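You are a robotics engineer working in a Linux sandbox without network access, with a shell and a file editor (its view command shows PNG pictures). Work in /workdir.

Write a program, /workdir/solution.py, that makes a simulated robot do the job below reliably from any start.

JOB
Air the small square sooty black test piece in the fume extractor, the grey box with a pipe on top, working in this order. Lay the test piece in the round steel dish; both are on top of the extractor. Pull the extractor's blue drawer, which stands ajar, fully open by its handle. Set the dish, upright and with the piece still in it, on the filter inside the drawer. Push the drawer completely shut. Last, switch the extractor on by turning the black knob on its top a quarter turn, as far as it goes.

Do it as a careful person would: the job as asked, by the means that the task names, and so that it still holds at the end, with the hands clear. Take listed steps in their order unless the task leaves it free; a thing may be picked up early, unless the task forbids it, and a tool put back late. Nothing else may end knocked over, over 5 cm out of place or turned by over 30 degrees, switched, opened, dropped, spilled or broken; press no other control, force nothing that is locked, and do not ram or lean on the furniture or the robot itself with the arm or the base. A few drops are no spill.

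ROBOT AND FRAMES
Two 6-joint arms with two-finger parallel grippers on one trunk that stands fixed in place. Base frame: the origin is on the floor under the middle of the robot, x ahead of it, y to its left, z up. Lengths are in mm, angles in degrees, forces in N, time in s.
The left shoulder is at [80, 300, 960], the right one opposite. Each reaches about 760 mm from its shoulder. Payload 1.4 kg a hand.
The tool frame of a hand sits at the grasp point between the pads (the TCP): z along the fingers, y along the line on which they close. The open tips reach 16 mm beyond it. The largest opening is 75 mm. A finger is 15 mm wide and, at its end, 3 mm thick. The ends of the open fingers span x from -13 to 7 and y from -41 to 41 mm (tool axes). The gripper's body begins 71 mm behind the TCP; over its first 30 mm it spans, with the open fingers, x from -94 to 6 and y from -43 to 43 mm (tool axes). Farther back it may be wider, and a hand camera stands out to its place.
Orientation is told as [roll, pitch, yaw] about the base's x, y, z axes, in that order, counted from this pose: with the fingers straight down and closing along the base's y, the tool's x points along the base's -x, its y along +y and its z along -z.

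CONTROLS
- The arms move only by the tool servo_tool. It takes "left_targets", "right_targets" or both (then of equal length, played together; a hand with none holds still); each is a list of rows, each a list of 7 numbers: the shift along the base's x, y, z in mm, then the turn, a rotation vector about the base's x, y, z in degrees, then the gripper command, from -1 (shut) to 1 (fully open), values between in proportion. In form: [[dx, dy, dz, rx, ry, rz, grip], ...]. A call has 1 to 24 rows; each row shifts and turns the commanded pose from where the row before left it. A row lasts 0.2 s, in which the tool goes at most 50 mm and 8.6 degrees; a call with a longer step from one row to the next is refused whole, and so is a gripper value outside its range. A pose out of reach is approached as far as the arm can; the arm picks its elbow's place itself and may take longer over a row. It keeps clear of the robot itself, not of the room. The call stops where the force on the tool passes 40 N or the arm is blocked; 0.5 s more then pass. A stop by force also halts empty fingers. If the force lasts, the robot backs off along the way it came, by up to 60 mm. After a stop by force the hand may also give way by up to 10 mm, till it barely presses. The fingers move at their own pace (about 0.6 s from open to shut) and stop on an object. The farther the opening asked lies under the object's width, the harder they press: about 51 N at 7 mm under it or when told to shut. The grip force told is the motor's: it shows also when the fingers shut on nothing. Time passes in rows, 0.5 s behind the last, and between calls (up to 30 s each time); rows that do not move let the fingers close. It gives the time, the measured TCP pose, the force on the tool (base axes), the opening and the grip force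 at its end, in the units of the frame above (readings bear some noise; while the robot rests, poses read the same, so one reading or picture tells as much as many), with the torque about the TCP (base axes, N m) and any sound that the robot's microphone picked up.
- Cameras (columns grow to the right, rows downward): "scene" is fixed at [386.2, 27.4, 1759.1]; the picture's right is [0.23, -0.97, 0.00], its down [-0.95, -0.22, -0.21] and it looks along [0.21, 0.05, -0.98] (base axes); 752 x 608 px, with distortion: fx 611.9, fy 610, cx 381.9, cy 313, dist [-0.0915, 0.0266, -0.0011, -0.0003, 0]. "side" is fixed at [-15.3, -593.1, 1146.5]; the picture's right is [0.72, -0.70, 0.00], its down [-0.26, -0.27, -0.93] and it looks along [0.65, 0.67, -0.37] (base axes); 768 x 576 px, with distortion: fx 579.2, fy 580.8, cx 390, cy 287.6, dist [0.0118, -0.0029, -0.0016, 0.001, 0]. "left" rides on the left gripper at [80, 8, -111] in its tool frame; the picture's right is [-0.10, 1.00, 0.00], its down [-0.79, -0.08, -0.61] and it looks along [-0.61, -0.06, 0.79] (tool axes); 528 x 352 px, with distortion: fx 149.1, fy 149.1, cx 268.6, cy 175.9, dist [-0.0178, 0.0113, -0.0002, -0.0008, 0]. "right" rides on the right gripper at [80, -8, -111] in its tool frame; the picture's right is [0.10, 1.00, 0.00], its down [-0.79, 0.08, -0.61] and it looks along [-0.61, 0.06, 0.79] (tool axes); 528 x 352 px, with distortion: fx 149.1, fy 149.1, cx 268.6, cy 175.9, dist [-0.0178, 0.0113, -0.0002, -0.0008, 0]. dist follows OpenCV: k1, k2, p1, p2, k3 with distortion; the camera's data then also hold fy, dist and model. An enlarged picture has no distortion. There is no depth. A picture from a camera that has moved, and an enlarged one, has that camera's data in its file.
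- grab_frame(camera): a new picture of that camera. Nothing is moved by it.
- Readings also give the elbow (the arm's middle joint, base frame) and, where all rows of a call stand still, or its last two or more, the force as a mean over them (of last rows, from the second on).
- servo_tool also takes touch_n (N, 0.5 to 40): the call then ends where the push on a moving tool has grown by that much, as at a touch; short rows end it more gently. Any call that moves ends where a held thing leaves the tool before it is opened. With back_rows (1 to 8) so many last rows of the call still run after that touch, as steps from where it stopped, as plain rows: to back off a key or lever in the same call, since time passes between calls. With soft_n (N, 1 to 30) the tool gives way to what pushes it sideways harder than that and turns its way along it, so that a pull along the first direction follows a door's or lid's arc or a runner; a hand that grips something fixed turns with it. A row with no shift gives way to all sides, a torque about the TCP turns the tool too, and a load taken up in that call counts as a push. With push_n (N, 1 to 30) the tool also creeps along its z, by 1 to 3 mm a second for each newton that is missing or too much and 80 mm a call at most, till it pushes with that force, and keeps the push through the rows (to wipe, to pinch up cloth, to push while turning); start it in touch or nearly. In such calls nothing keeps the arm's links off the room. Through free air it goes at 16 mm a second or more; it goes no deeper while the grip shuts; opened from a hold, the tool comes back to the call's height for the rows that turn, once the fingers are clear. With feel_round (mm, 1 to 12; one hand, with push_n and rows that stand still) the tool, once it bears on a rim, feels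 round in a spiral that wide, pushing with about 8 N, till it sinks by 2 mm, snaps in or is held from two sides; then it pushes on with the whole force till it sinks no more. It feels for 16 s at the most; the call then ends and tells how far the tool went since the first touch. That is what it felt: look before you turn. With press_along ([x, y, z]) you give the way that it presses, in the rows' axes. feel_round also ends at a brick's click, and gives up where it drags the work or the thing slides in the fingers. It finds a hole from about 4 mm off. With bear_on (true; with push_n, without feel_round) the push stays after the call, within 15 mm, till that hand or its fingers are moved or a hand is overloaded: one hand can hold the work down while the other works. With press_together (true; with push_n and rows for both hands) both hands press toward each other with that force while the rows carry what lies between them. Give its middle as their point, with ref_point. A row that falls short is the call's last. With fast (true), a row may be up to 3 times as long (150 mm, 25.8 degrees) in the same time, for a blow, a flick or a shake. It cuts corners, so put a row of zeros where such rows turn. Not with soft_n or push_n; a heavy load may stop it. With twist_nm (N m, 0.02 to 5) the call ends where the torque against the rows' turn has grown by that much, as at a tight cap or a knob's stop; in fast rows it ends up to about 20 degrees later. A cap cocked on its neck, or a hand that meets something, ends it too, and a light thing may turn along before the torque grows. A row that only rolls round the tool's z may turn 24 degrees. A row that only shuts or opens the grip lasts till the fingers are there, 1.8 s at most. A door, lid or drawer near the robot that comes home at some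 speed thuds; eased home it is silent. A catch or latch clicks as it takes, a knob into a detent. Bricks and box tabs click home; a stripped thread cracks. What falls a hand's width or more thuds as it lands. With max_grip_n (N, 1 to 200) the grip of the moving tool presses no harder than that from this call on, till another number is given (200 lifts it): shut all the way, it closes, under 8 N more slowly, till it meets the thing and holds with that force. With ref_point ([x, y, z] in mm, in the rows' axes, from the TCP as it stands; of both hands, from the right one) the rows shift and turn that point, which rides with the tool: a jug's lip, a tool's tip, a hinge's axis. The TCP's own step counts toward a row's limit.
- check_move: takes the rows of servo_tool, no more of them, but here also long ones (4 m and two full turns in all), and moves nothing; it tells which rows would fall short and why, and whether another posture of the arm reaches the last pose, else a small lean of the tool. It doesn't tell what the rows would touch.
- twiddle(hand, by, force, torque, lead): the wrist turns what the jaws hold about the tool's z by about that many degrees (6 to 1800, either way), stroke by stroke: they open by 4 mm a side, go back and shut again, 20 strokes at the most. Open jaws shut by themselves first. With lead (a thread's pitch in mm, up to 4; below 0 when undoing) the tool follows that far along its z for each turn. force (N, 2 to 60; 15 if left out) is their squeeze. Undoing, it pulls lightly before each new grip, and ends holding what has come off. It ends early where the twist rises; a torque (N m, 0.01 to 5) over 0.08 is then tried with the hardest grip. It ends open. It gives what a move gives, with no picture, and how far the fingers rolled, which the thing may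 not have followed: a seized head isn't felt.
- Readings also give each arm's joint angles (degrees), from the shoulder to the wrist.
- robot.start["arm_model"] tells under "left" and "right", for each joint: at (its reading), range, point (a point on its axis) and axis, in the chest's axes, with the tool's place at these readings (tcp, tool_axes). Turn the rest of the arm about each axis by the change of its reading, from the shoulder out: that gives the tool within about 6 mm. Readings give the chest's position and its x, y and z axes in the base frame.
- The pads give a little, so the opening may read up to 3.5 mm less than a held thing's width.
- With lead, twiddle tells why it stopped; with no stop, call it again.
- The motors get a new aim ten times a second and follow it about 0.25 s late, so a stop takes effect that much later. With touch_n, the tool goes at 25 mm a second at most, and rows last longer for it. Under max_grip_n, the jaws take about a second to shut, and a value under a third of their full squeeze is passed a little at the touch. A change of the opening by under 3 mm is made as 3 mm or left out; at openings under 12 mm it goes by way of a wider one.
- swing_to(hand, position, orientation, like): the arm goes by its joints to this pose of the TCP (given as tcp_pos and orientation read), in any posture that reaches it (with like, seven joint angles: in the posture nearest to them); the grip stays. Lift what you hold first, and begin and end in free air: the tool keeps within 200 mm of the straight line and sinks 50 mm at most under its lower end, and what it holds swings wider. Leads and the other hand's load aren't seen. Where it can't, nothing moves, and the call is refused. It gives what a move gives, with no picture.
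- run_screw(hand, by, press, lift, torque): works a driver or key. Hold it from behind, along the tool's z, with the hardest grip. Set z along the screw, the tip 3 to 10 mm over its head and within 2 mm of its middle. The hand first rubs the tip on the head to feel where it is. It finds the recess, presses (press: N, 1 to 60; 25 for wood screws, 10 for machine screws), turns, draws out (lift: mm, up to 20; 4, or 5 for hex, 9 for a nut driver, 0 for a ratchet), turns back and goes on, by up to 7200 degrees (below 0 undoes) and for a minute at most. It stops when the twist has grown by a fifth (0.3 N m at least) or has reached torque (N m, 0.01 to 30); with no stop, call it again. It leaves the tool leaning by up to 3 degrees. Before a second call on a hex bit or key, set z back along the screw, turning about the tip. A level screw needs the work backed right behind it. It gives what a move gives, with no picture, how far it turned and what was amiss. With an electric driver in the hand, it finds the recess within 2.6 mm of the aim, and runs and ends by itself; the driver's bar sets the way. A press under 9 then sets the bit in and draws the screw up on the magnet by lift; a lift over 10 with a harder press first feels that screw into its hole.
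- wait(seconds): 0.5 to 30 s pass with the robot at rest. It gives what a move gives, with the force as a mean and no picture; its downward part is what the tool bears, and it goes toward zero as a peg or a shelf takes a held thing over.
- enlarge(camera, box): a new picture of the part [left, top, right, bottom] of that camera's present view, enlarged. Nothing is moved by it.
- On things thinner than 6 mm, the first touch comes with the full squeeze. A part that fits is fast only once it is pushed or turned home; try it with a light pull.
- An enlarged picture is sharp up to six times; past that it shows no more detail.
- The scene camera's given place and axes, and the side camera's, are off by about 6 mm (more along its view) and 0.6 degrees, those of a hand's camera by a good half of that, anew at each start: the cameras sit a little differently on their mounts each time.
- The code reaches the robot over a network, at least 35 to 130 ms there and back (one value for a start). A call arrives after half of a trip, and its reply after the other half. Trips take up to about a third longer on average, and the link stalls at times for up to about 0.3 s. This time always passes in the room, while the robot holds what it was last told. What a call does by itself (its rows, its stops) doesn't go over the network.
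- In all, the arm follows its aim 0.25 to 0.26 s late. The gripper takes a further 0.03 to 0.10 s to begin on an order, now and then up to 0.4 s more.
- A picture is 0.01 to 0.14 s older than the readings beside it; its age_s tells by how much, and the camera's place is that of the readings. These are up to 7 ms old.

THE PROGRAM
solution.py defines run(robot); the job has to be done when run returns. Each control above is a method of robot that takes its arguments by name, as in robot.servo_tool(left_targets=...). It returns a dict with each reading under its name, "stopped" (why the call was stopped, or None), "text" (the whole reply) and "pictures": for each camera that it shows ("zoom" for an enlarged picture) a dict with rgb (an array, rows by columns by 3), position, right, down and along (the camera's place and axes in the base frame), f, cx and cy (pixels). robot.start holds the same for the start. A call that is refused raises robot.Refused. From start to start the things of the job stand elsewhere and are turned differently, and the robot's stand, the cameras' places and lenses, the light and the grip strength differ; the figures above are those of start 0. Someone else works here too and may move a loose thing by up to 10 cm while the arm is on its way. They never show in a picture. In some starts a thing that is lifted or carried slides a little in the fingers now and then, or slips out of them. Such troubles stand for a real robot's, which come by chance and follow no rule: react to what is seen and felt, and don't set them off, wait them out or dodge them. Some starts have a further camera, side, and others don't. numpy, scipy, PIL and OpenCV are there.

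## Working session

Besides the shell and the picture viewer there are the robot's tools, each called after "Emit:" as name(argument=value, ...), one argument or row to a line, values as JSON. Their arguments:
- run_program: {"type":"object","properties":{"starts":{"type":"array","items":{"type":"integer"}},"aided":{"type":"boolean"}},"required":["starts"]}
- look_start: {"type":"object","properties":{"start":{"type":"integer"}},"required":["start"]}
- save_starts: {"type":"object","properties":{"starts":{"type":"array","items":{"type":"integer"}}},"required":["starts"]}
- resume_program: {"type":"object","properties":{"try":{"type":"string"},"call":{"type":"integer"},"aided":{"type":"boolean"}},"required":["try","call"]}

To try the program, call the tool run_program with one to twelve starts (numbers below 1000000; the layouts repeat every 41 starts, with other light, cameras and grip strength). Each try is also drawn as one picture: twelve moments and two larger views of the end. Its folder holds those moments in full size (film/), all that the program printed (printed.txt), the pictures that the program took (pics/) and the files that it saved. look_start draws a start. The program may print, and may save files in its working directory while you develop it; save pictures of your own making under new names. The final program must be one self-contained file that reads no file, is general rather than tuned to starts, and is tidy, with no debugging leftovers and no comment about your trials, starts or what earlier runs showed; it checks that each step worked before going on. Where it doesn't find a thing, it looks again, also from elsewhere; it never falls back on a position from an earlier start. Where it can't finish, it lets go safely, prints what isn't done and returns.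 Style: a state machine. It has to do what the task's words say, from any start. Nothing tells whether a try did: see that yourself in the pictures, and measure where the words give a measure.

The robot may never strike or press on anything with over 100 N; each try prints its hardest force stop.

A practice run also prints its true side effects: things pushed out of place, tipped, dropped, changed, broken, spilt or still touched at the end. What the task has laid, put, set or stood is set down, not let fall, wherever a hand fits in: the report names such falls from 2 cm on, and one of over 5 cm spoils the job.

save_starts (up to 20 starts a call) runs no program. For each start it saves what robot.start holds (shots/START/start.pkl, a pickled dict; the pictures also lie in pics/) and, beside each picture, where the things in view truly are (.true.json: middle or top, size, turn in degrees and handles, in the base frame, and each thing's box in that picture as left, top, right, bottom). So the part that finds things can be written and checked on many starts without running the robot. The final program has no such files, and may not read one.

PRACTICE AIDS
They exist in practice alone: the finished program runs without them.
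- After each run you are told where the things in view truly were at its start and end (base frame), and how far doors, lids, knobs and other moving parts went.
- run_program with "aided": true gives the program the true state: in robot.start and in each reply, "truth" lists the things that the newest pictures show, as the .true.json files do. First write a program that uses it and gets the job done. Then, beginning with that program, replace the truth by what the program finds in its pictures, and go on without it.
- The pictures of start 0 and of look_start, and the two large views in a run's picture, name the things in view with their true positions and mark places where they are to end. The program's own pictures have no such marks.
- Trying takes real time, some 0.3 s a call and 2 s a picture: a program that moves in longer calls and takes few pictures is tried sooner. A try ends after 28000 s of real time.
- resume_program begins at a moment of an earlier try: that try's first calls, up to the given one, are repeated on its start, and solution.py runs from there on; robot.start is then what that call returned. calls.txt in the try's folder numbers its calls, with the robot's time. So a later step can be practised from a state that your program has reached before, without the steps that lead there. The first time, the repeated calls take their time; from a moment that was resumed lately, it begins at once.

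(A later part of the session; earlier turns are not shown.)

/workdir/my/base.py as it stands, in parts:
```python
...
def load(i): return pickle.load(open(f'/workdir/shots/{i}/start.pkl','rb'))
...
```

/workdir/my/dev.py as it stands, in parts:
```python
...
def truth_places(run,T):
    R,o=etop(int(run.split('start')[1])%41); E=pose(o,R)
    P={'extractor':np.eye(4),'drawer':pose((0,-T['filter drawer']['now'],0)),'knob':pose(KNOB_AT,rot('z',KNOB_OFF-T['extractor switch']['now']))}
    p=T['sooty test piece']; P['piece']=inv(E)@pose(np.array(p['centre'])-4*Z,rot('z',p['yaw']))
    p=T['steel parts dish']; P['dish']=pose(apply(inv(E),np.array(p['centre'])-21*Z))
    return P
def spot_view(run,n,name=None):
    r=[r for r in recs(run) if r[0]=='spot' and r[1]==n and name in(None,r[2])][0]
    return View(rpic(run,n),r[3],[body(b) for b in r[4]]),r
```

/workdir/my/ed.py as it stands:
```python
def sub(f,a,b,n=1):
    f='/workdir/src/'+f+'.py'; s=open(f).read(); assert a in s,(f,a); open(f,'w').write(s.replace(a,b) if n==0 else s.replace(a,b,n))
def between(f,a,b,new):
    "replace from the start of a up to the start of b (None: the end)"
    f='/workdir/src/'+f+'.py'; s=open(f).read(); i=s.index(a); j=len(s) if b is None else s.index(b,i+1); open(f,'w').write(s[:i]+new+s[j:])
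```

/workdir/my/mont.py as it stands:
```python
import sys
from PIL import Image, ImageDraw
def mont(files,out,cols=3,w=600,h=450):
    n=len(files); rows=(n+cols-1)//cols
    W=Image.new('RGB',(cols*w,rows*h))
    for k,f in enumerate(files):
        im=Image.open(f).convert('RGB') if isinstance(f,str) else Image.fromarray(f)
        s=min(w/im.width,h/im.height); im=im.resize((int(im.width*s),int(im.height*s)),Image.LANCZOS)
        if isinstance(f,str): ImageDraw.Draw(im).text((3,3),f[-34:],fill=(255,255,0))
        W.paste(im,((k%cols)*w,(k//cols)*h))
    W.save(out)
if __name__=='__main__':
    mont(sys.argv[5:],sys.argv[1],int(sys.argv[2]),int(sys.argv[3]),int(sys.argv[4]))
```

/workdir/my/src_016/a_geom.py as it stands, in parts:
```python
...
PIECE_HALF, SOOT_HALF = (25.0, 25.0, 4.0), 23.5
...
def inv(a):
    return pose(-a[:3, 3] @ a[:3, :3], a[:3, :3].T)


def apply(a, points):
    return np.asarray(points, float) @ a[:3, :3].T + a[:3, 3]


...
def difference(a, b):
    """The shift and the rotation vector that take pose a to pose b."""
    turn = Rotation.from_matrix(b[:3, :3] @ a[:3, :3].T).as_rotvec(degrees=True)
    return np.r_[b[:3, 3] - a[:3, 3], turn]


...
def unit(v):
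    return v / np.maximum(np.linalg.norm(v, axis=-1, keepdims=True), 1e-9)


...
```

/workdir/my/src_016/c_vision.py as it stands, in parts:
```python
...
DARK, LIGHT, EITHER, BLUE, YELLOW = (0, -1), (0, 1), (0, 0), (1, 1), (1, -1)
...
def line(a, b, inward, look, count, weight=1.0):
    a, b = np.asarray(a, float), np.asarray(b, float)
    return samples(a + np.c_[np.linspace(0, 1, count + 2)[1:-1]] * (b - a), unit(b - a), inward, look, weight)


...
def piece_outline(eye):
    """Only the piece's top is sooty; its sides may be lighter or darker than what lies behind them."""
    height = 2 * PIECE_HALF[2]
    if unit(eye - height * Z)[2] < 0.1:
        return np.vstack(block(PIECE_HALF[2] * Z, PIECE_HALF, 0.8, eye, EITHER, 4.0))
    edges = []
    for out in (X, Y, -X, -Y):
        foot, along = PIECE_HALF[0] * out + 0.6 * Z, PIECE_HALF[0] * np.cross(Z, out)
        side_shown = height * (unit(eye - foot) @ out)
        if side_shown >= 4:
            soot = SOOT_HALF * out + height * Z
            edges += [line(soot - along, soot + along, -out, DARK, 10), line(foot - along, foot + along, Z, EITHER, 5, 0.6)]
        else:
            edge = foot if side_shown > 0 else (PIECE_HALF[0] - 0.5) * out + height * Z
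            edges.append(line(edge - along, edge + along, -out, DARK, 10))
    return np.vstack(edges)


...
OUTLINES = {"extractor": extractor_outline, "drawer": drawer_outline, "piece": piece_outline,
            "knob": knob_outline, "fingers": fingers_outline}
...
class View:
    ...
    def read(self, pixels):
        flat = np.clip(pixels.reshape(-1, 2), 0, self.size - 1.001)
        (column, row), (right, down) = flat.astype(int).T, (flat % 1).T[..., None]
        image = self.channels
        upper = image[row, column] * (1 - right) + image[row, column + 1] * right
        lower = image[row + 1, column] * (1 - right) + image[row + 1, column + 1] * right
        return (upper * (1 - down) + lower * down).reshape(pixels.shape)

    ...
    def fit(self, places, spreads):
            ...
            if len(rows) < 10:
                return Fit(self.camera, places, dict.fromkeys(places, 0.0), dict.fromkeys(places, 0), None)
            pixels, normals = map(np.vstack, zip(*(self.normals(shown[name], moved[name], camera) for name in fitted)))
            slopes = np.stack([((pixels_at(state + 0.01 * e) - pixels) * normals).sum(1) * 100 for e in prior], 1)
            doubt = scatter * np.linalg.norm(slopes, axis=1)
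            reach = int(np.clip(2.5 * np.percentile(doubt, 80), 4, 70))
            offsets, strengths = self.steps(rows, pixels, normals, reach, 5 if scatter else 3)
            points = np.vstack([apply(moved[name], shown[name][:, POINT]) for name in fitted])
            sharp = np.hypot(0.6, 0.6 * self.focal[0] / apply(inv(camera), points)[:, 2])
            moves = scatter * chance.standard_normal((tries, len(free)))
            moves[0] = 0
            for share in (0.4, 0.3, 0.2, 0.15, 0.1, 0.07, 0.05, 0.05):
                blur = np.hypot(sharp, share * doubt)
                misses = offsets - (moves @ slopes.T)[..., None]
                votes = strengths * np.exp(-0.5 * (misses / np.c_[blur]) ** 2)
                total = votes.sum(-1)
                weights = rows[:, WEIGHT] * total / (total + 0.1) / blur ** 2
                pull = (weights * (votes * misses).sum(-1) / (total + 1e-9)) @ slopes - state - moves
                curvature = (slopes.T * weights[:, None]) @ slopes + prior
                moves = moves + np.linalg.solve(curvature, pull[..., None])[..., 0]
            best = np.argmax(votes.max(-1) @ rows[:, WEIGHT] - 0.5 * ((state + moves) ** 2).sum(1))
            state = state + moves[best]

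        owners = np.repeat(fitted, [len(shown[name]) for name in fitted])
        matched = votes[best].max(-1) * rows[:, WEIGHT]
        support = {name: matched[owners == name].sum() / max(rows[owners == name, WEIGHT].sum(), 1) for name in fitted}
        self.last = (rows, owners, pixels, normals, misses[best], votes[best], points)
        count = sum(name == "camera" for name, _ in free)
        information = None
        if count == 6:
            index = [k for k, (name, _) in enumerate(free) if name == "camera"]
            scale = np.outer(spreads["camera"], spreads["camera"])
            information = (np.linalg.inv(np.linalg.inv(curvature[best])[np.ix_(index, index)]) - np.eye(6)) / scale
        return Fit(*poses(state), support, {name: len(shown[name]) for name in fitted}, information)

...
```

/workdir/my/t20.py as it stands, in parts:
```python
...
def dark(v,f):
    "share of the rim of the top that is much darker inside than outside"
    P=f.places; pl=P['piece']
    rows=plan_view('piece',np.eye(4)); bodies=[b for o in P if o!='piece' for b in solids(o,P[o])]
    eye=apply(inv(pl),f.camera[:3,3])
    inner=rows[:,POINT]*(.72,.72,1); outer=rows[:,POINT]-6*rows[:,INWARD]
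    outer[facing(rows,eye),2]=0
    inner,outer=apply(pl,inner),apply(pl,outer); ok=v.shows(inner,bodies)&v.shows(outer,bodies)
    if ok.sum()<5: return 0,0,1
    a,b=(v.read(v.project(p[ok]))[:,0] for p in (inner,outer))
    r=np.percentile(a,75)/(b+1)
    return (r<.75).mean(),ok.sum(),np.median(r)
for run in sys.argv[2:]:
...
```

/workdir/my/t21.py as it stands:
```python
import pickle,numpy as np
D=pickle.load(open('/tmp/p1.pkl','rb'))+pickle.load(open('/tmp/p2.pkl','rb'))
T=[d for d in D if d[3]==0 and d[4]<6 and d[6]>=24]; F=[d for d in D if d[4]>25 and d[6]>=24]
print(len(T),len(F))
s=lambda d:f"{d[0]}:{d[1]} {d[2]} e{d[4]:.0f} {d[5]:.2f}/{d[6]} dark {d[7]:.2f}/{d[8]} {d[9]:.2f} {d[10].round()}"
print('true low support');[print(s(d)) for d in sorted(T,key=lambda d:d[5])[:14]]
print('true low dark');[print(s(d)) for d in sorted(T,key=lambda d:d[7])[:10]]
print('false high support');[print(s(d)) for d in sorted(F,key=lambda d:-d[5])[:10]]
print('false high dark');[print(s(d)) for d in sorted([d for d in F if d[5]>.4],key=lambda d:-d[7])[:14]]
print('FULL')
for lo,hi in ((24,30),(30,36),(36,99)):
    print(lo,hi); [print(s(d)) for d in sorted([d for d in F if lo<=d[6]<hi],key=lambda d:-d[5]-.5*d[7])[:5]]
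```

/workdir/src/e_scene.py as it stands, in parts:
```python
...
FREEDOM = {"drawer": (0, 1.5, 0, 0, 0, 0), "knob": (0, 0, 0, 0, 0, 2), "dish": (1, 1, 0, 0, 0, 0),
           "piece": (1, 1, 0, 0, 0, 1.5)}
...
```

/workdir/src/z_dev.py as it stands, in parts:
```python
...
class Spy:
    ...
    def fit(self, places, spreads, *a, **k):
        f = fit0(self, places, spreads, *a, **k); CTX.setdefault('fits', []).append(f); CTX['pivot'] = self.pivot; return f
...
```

View /tmp/a.png

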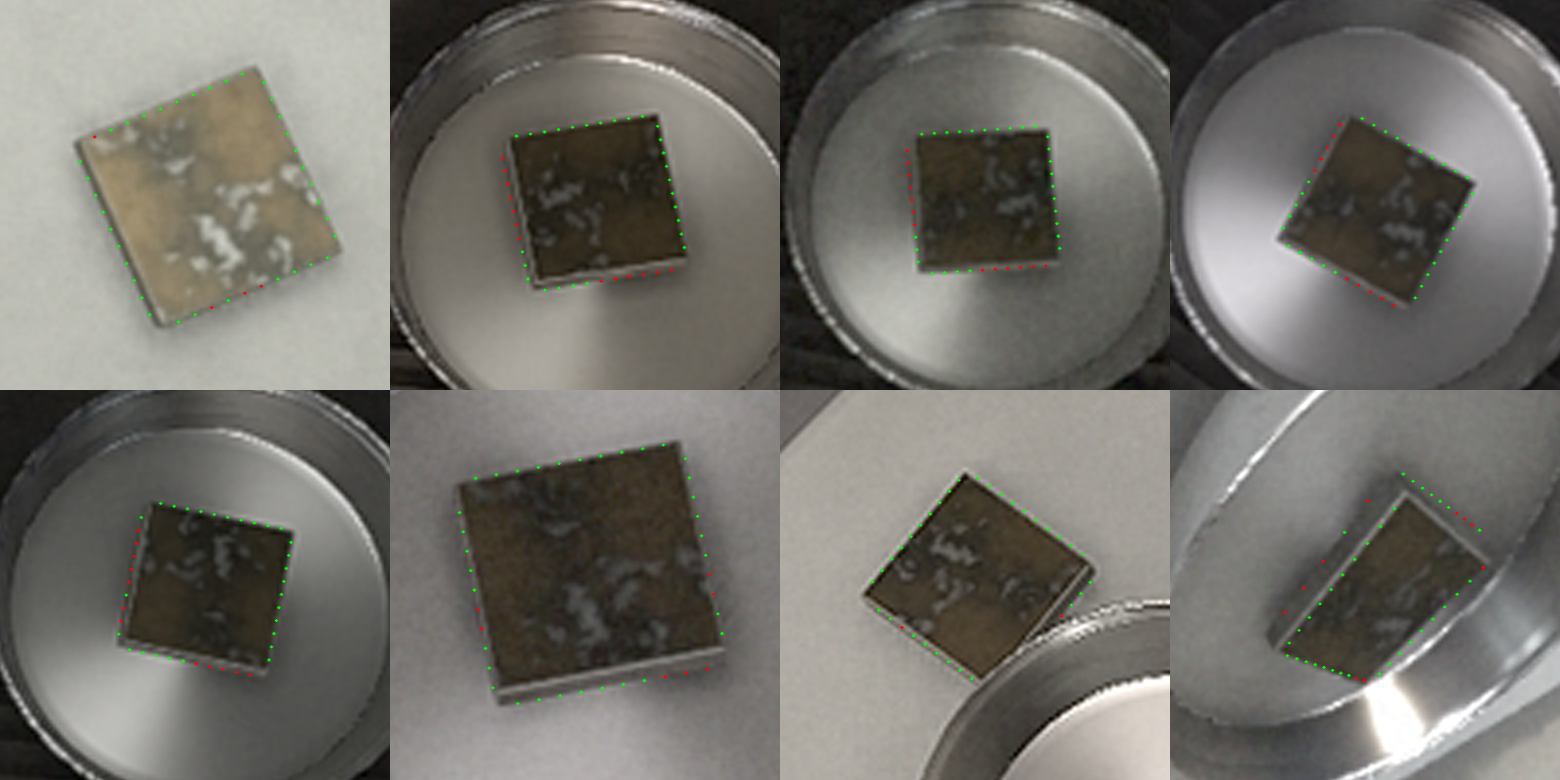

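```bash
cd /workdir/my && cat > t22.py <<'E'
from dev import *
D=pickle.load(open('/tmp/p1.pkl','rb'))+pickle.load(open('/tmp/p2.pkl','rb'))
T=[d for d in D if d[3]==0 and d[4]<6 and d[6]>=24 and d[5]>.3]
T=sorted(T,key=lambda d:d[5]); T=T[:70]+T[70::5]
V=[]
for d in T:
    v,r=spot_view(d[0],d[1],'piece'); V.append((v,{**r[5],'piece':truth_places(d[0],r[-1])['piece']},d))
def make(far,near,thr,w):
    def po(eye):
        height=8; edges=[]
        for out in (X,Y,-X,-Y):
            foot,along=25*out+.6*Z,25*np.cross(Z,out); ss=height*(unit(eye-foot)@out)
            soot=np.interp(ss,(-2,3),(far,near))*out+height*Z
            edges.append(line(soot-along,soot+along,-out,DARK,10))
            if ss>=thr: edges.append(line(foot-along,foot+along,Z,EITHER,5,w))
        return np.vstack(edges)
    return po
for name,po in [('old',piece_outline)]+[(a,make(*a)) for a in eval(sys.argv[1])]:
    OUTLINES['piece']=po; S=[];E=[]
    for v,P,d in V:
        f=v.fit(P,{'piece':6*np.array(FREEDOM['piece'])}); S.append(f.support['piece']); E.append(np.linalg.norm(difference(P['piece'],f.places['piece'])[:3]))
    print(name,np.percentile(S,[0,3,10,30,50]).round(2).tolist(),np.percentile(E,[50,90]).round(2).tolist(),[(V[k][2][:2]) for k in np.argsort(S)[:3]],flush=True)
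E
export OMP_NUM_THREADS=1; python3 t22.py "[(24.5,23.5,4,.6),(24,23.5,4,.6),(24,24,4,.6)]" & python3 t22.py "[(24.5,24,4,.6),(23.5,23.5,4,.6),(24.2,23.8,4,.3)]"; wait
```

```text
old [0.56, 0.58, 0.63, 0.73, 0.76] [1.25, 2.33] [('018_start5', 107), ('018_start5', 103), ('018_start12', 11)]
old [0.56, 0.58, 0.63, 0.73, 0.76] [1.25, 2.33] [('018_start5', 107), ('018_start5', 103), ('018_start12', 11)]
(24.5, 23.5, 4, 0.6) [0.46, 0.52, 0.69, 0.78, 0.86] [1.0, 2.28] [('018_start12', 11), ('019_start16', 41), ('016_start10', 104)]
(24.5, 24, 4, 0.6) [0.47, 0.55, 0.62, 0.73, 0.8] [1.09, 2.33] [('018_start12', 11), ('018_start8', 37), ('019_start16', 41)]
(24, 23.5, 4, 0.6) [0.36, 0.56, 0.71, 0.8, 0.85] [1.2, 2.5] [('016_start10', 104), ('016_start11', 8), ('018_start12', 11)]
(23.5, 23.5, 4, 0.6) [0.48, 0.58, 0.66, 0.74, 0.76] [1.26, 2.78] [('016_start10', 104), ('016_start11', 8), ('018_start12', 11)]
(24, 24, 4, 0.6) [0.43, 0.52, 0.71, 0.79, 0.84] [1.27, 2.5] [('016_start10', 104), ('019_start16', 41), ('016_start11', 8)]
(24.2, 23.8, 4, 0.3) [0.44, 0.52, 0.72, 0.78, 0.86] [1.11, 2.37] [('019_start16', 41), ('016_start10', 104), ('016_start11', 8)]
```

```bash
cd /workdir/my && python3 - <<'E'
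from ed import *
sub('c_vision','''            sharp = np.hypot(0.6, 0.6 * self.focal[0] / apply(inv(camera), points)[:, 2])
''','''            owners = np.repeat(fitted, [len(shown[name]) for name in fitted])
            vague = np.where(owners == "piece", 1.2, 0.6)
            sharp = np.hypot(0.6, vague * self.focal[0] / apply(inv(camera), points)[:, 2])
''')
sub('c_vision','''        owners = np.repeat(fitted, [len(shown[name]) for name in fitted])
        matched =''','''        matched =''')
E
export OMP_NUM_THREADS=1; python3 t22.py "[(24.5,23.5,4,.6),(24.2,24.5,4,.4)]" & python3 t22.py "[(24.5,24,4,.6),(24.2,23.8,4,.4)]"; wait
```

```text
old [0.57, 0.64, 0.71, 0.78, 0.84] [1.26, 2.5] [('018_start5', 74), ('018_start5', 103), ('018_start5', 107)]
old [0.57, 0.64, 0.71, 0.78, 0.84] [1.26, 2.5] [('018_start5', 74), ('018_start5', 103), ('018_start5', 107)]
(24.5, 23.5, 4, 0.6) [0.48, 0.67, 0.76, 0.85, 0.89] [0.94, 2.25] [('018_start12', 11), ('016_start11', 8), ('016_start10', 104)]
(24.5, 24, 4, 0.6) [0.53, 0.7, 0.75, 0.82, 0.87] [1.06, 2.28] [('018_start12', 11), ('016_start11', 8), ('018_start8', 37)]
(24.2, 24.5, 4, 0.4) [0.53, 0.7, 0.75, 0.81, 0.86] [1.28, 2.42] [('018_start12', 11), ('016_start11', 8), ('019_start18', 68)]
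(24.2, 23.8, 4, 0.4) [0.52, 0.64, 0.78, 0.85, 0.89] [1.1, 2.37] [('018_start12', 11), ('016_start11', 8), ('018_start8', 37)]
```

```bash
cd /workdir/my && python3 - <<'E'
from ed import *
between('c_vision','        if side_shown >= 4:','    return np.vstack(edges)','''        soot = np.interp(side_shown, (0, 6), (PIECE_HALF[0] - 0.5, SOOT_HALF)) * out + height * Z
        edges.append(line(soot - along, soot + along, -out, DARK, 10))
        if side_shown >= 4:
            edges.append(line(foot - along, foot + along, Z, EITHER, 5, 0.6))
''')
s=open('t20.py').read()
s=s.replace("return (r<.75).mean(),ok.sum(),np.median(r)","return (r<.8).mean(),ok.sum(),np.percentile(r,80)")
open('t20.py','w').write(s)
E
export OMP_NUM_THREADS=1; (python3 t20.py /tmp/p1.pkl $(cd ../runs; ls -d 015* 016*) &  python3 t20.py /tmp/p2.pkl $(cd ../runs; ls -d 018* 019*); wait); cat > t23.py <<'E'
import pickle,numpy as np,cv2
D=pickle.load(open('/tmp/p1.pkl','rb'))+pickle.load(open('/tmp/p2.pkl','rb'))
im=np.full((500,1500,3),255,np.uint8)
for k,(lo,hi) in enumerate(((20,28),(28,36),(36,99))):
    for g in np.arange(0,1.01,.1):
        cv2.line(im,(k*500+int(g*480),0),(k*500+int(g*480),499),(220,)*3); cv2.line(im,(k*500,490-int(g*480)),(k*500+480,490-int(g*480)),(220,)*3)
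    for d in D:
        if lo<=d[6]<hi and (d[4]>25 or d[3]==0 and d[4]<6): cv2.circle(im,(k*500+int(d[5]*480),490-int(d[7]*480)),3,(0,0,255) if d[4]>25 else (0,160,0),1)
cv2.imwrite('/tmp/a.png',im)
E
python3 t23.py;  python3 t21.py | sed -n '/FULL/,$p'
```

```text
FULL
24 30
016_start28:59  e84 0.77/24 dark 0.91/32 0.32 [  51. -143.    0.]
018_start5:108  e612 0.71/28 dark 1.00/29 0.58 [-140.  200.    0.]
016_start28:9  e286 0.74/24 dark 0.94/32 0.29 [  51. -143.    0.]
016_start28:38  e84 0.73/24 dark 0.91/32 0.30 [  51. -143.    0.]
019_start78:56  e266 0.79/28 dark 0.74/34 1.42 [  43. -142.    0.]
30 36
019_start78:19  e155 0.75/32 dark 0.68/38 0.87 [-161.  210.    0.]
019_start17:46  e105 0.63/30 dark 0.78/41 0.86 [  -9. -141.    0.]
019_start78:56  e236 0.59/34 dark 0.81/37 0.39 [ -16. -142.    0.]
019_start17:19  e292 0.61/30 dark 0.76/42 0.90 [  -9. -141.    0.]
019_start16:94  e107 0.54/31 dark 0.49/41 5.48 [  26. -266. -195.]
36 99
018_start5:112  e157 0.70/40 dark 0.79/56 0.81 [-107. -437. -195.]
016_start0:13  e53 0.70/45 dark 0.75/56 0.93 [-70. 121.   0.]
016_start10:78  e316 0.72/40 dark 0.59/56 1.57 [-108. -285. -195.]
015_start9:98  e163 0.71/40 dark 0.61/56 1.19 [-107. -284. -195.]
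016_start10:104  e155 0.71/40 dark 0.57/56 1.25 [-107. -284. -195.]
```

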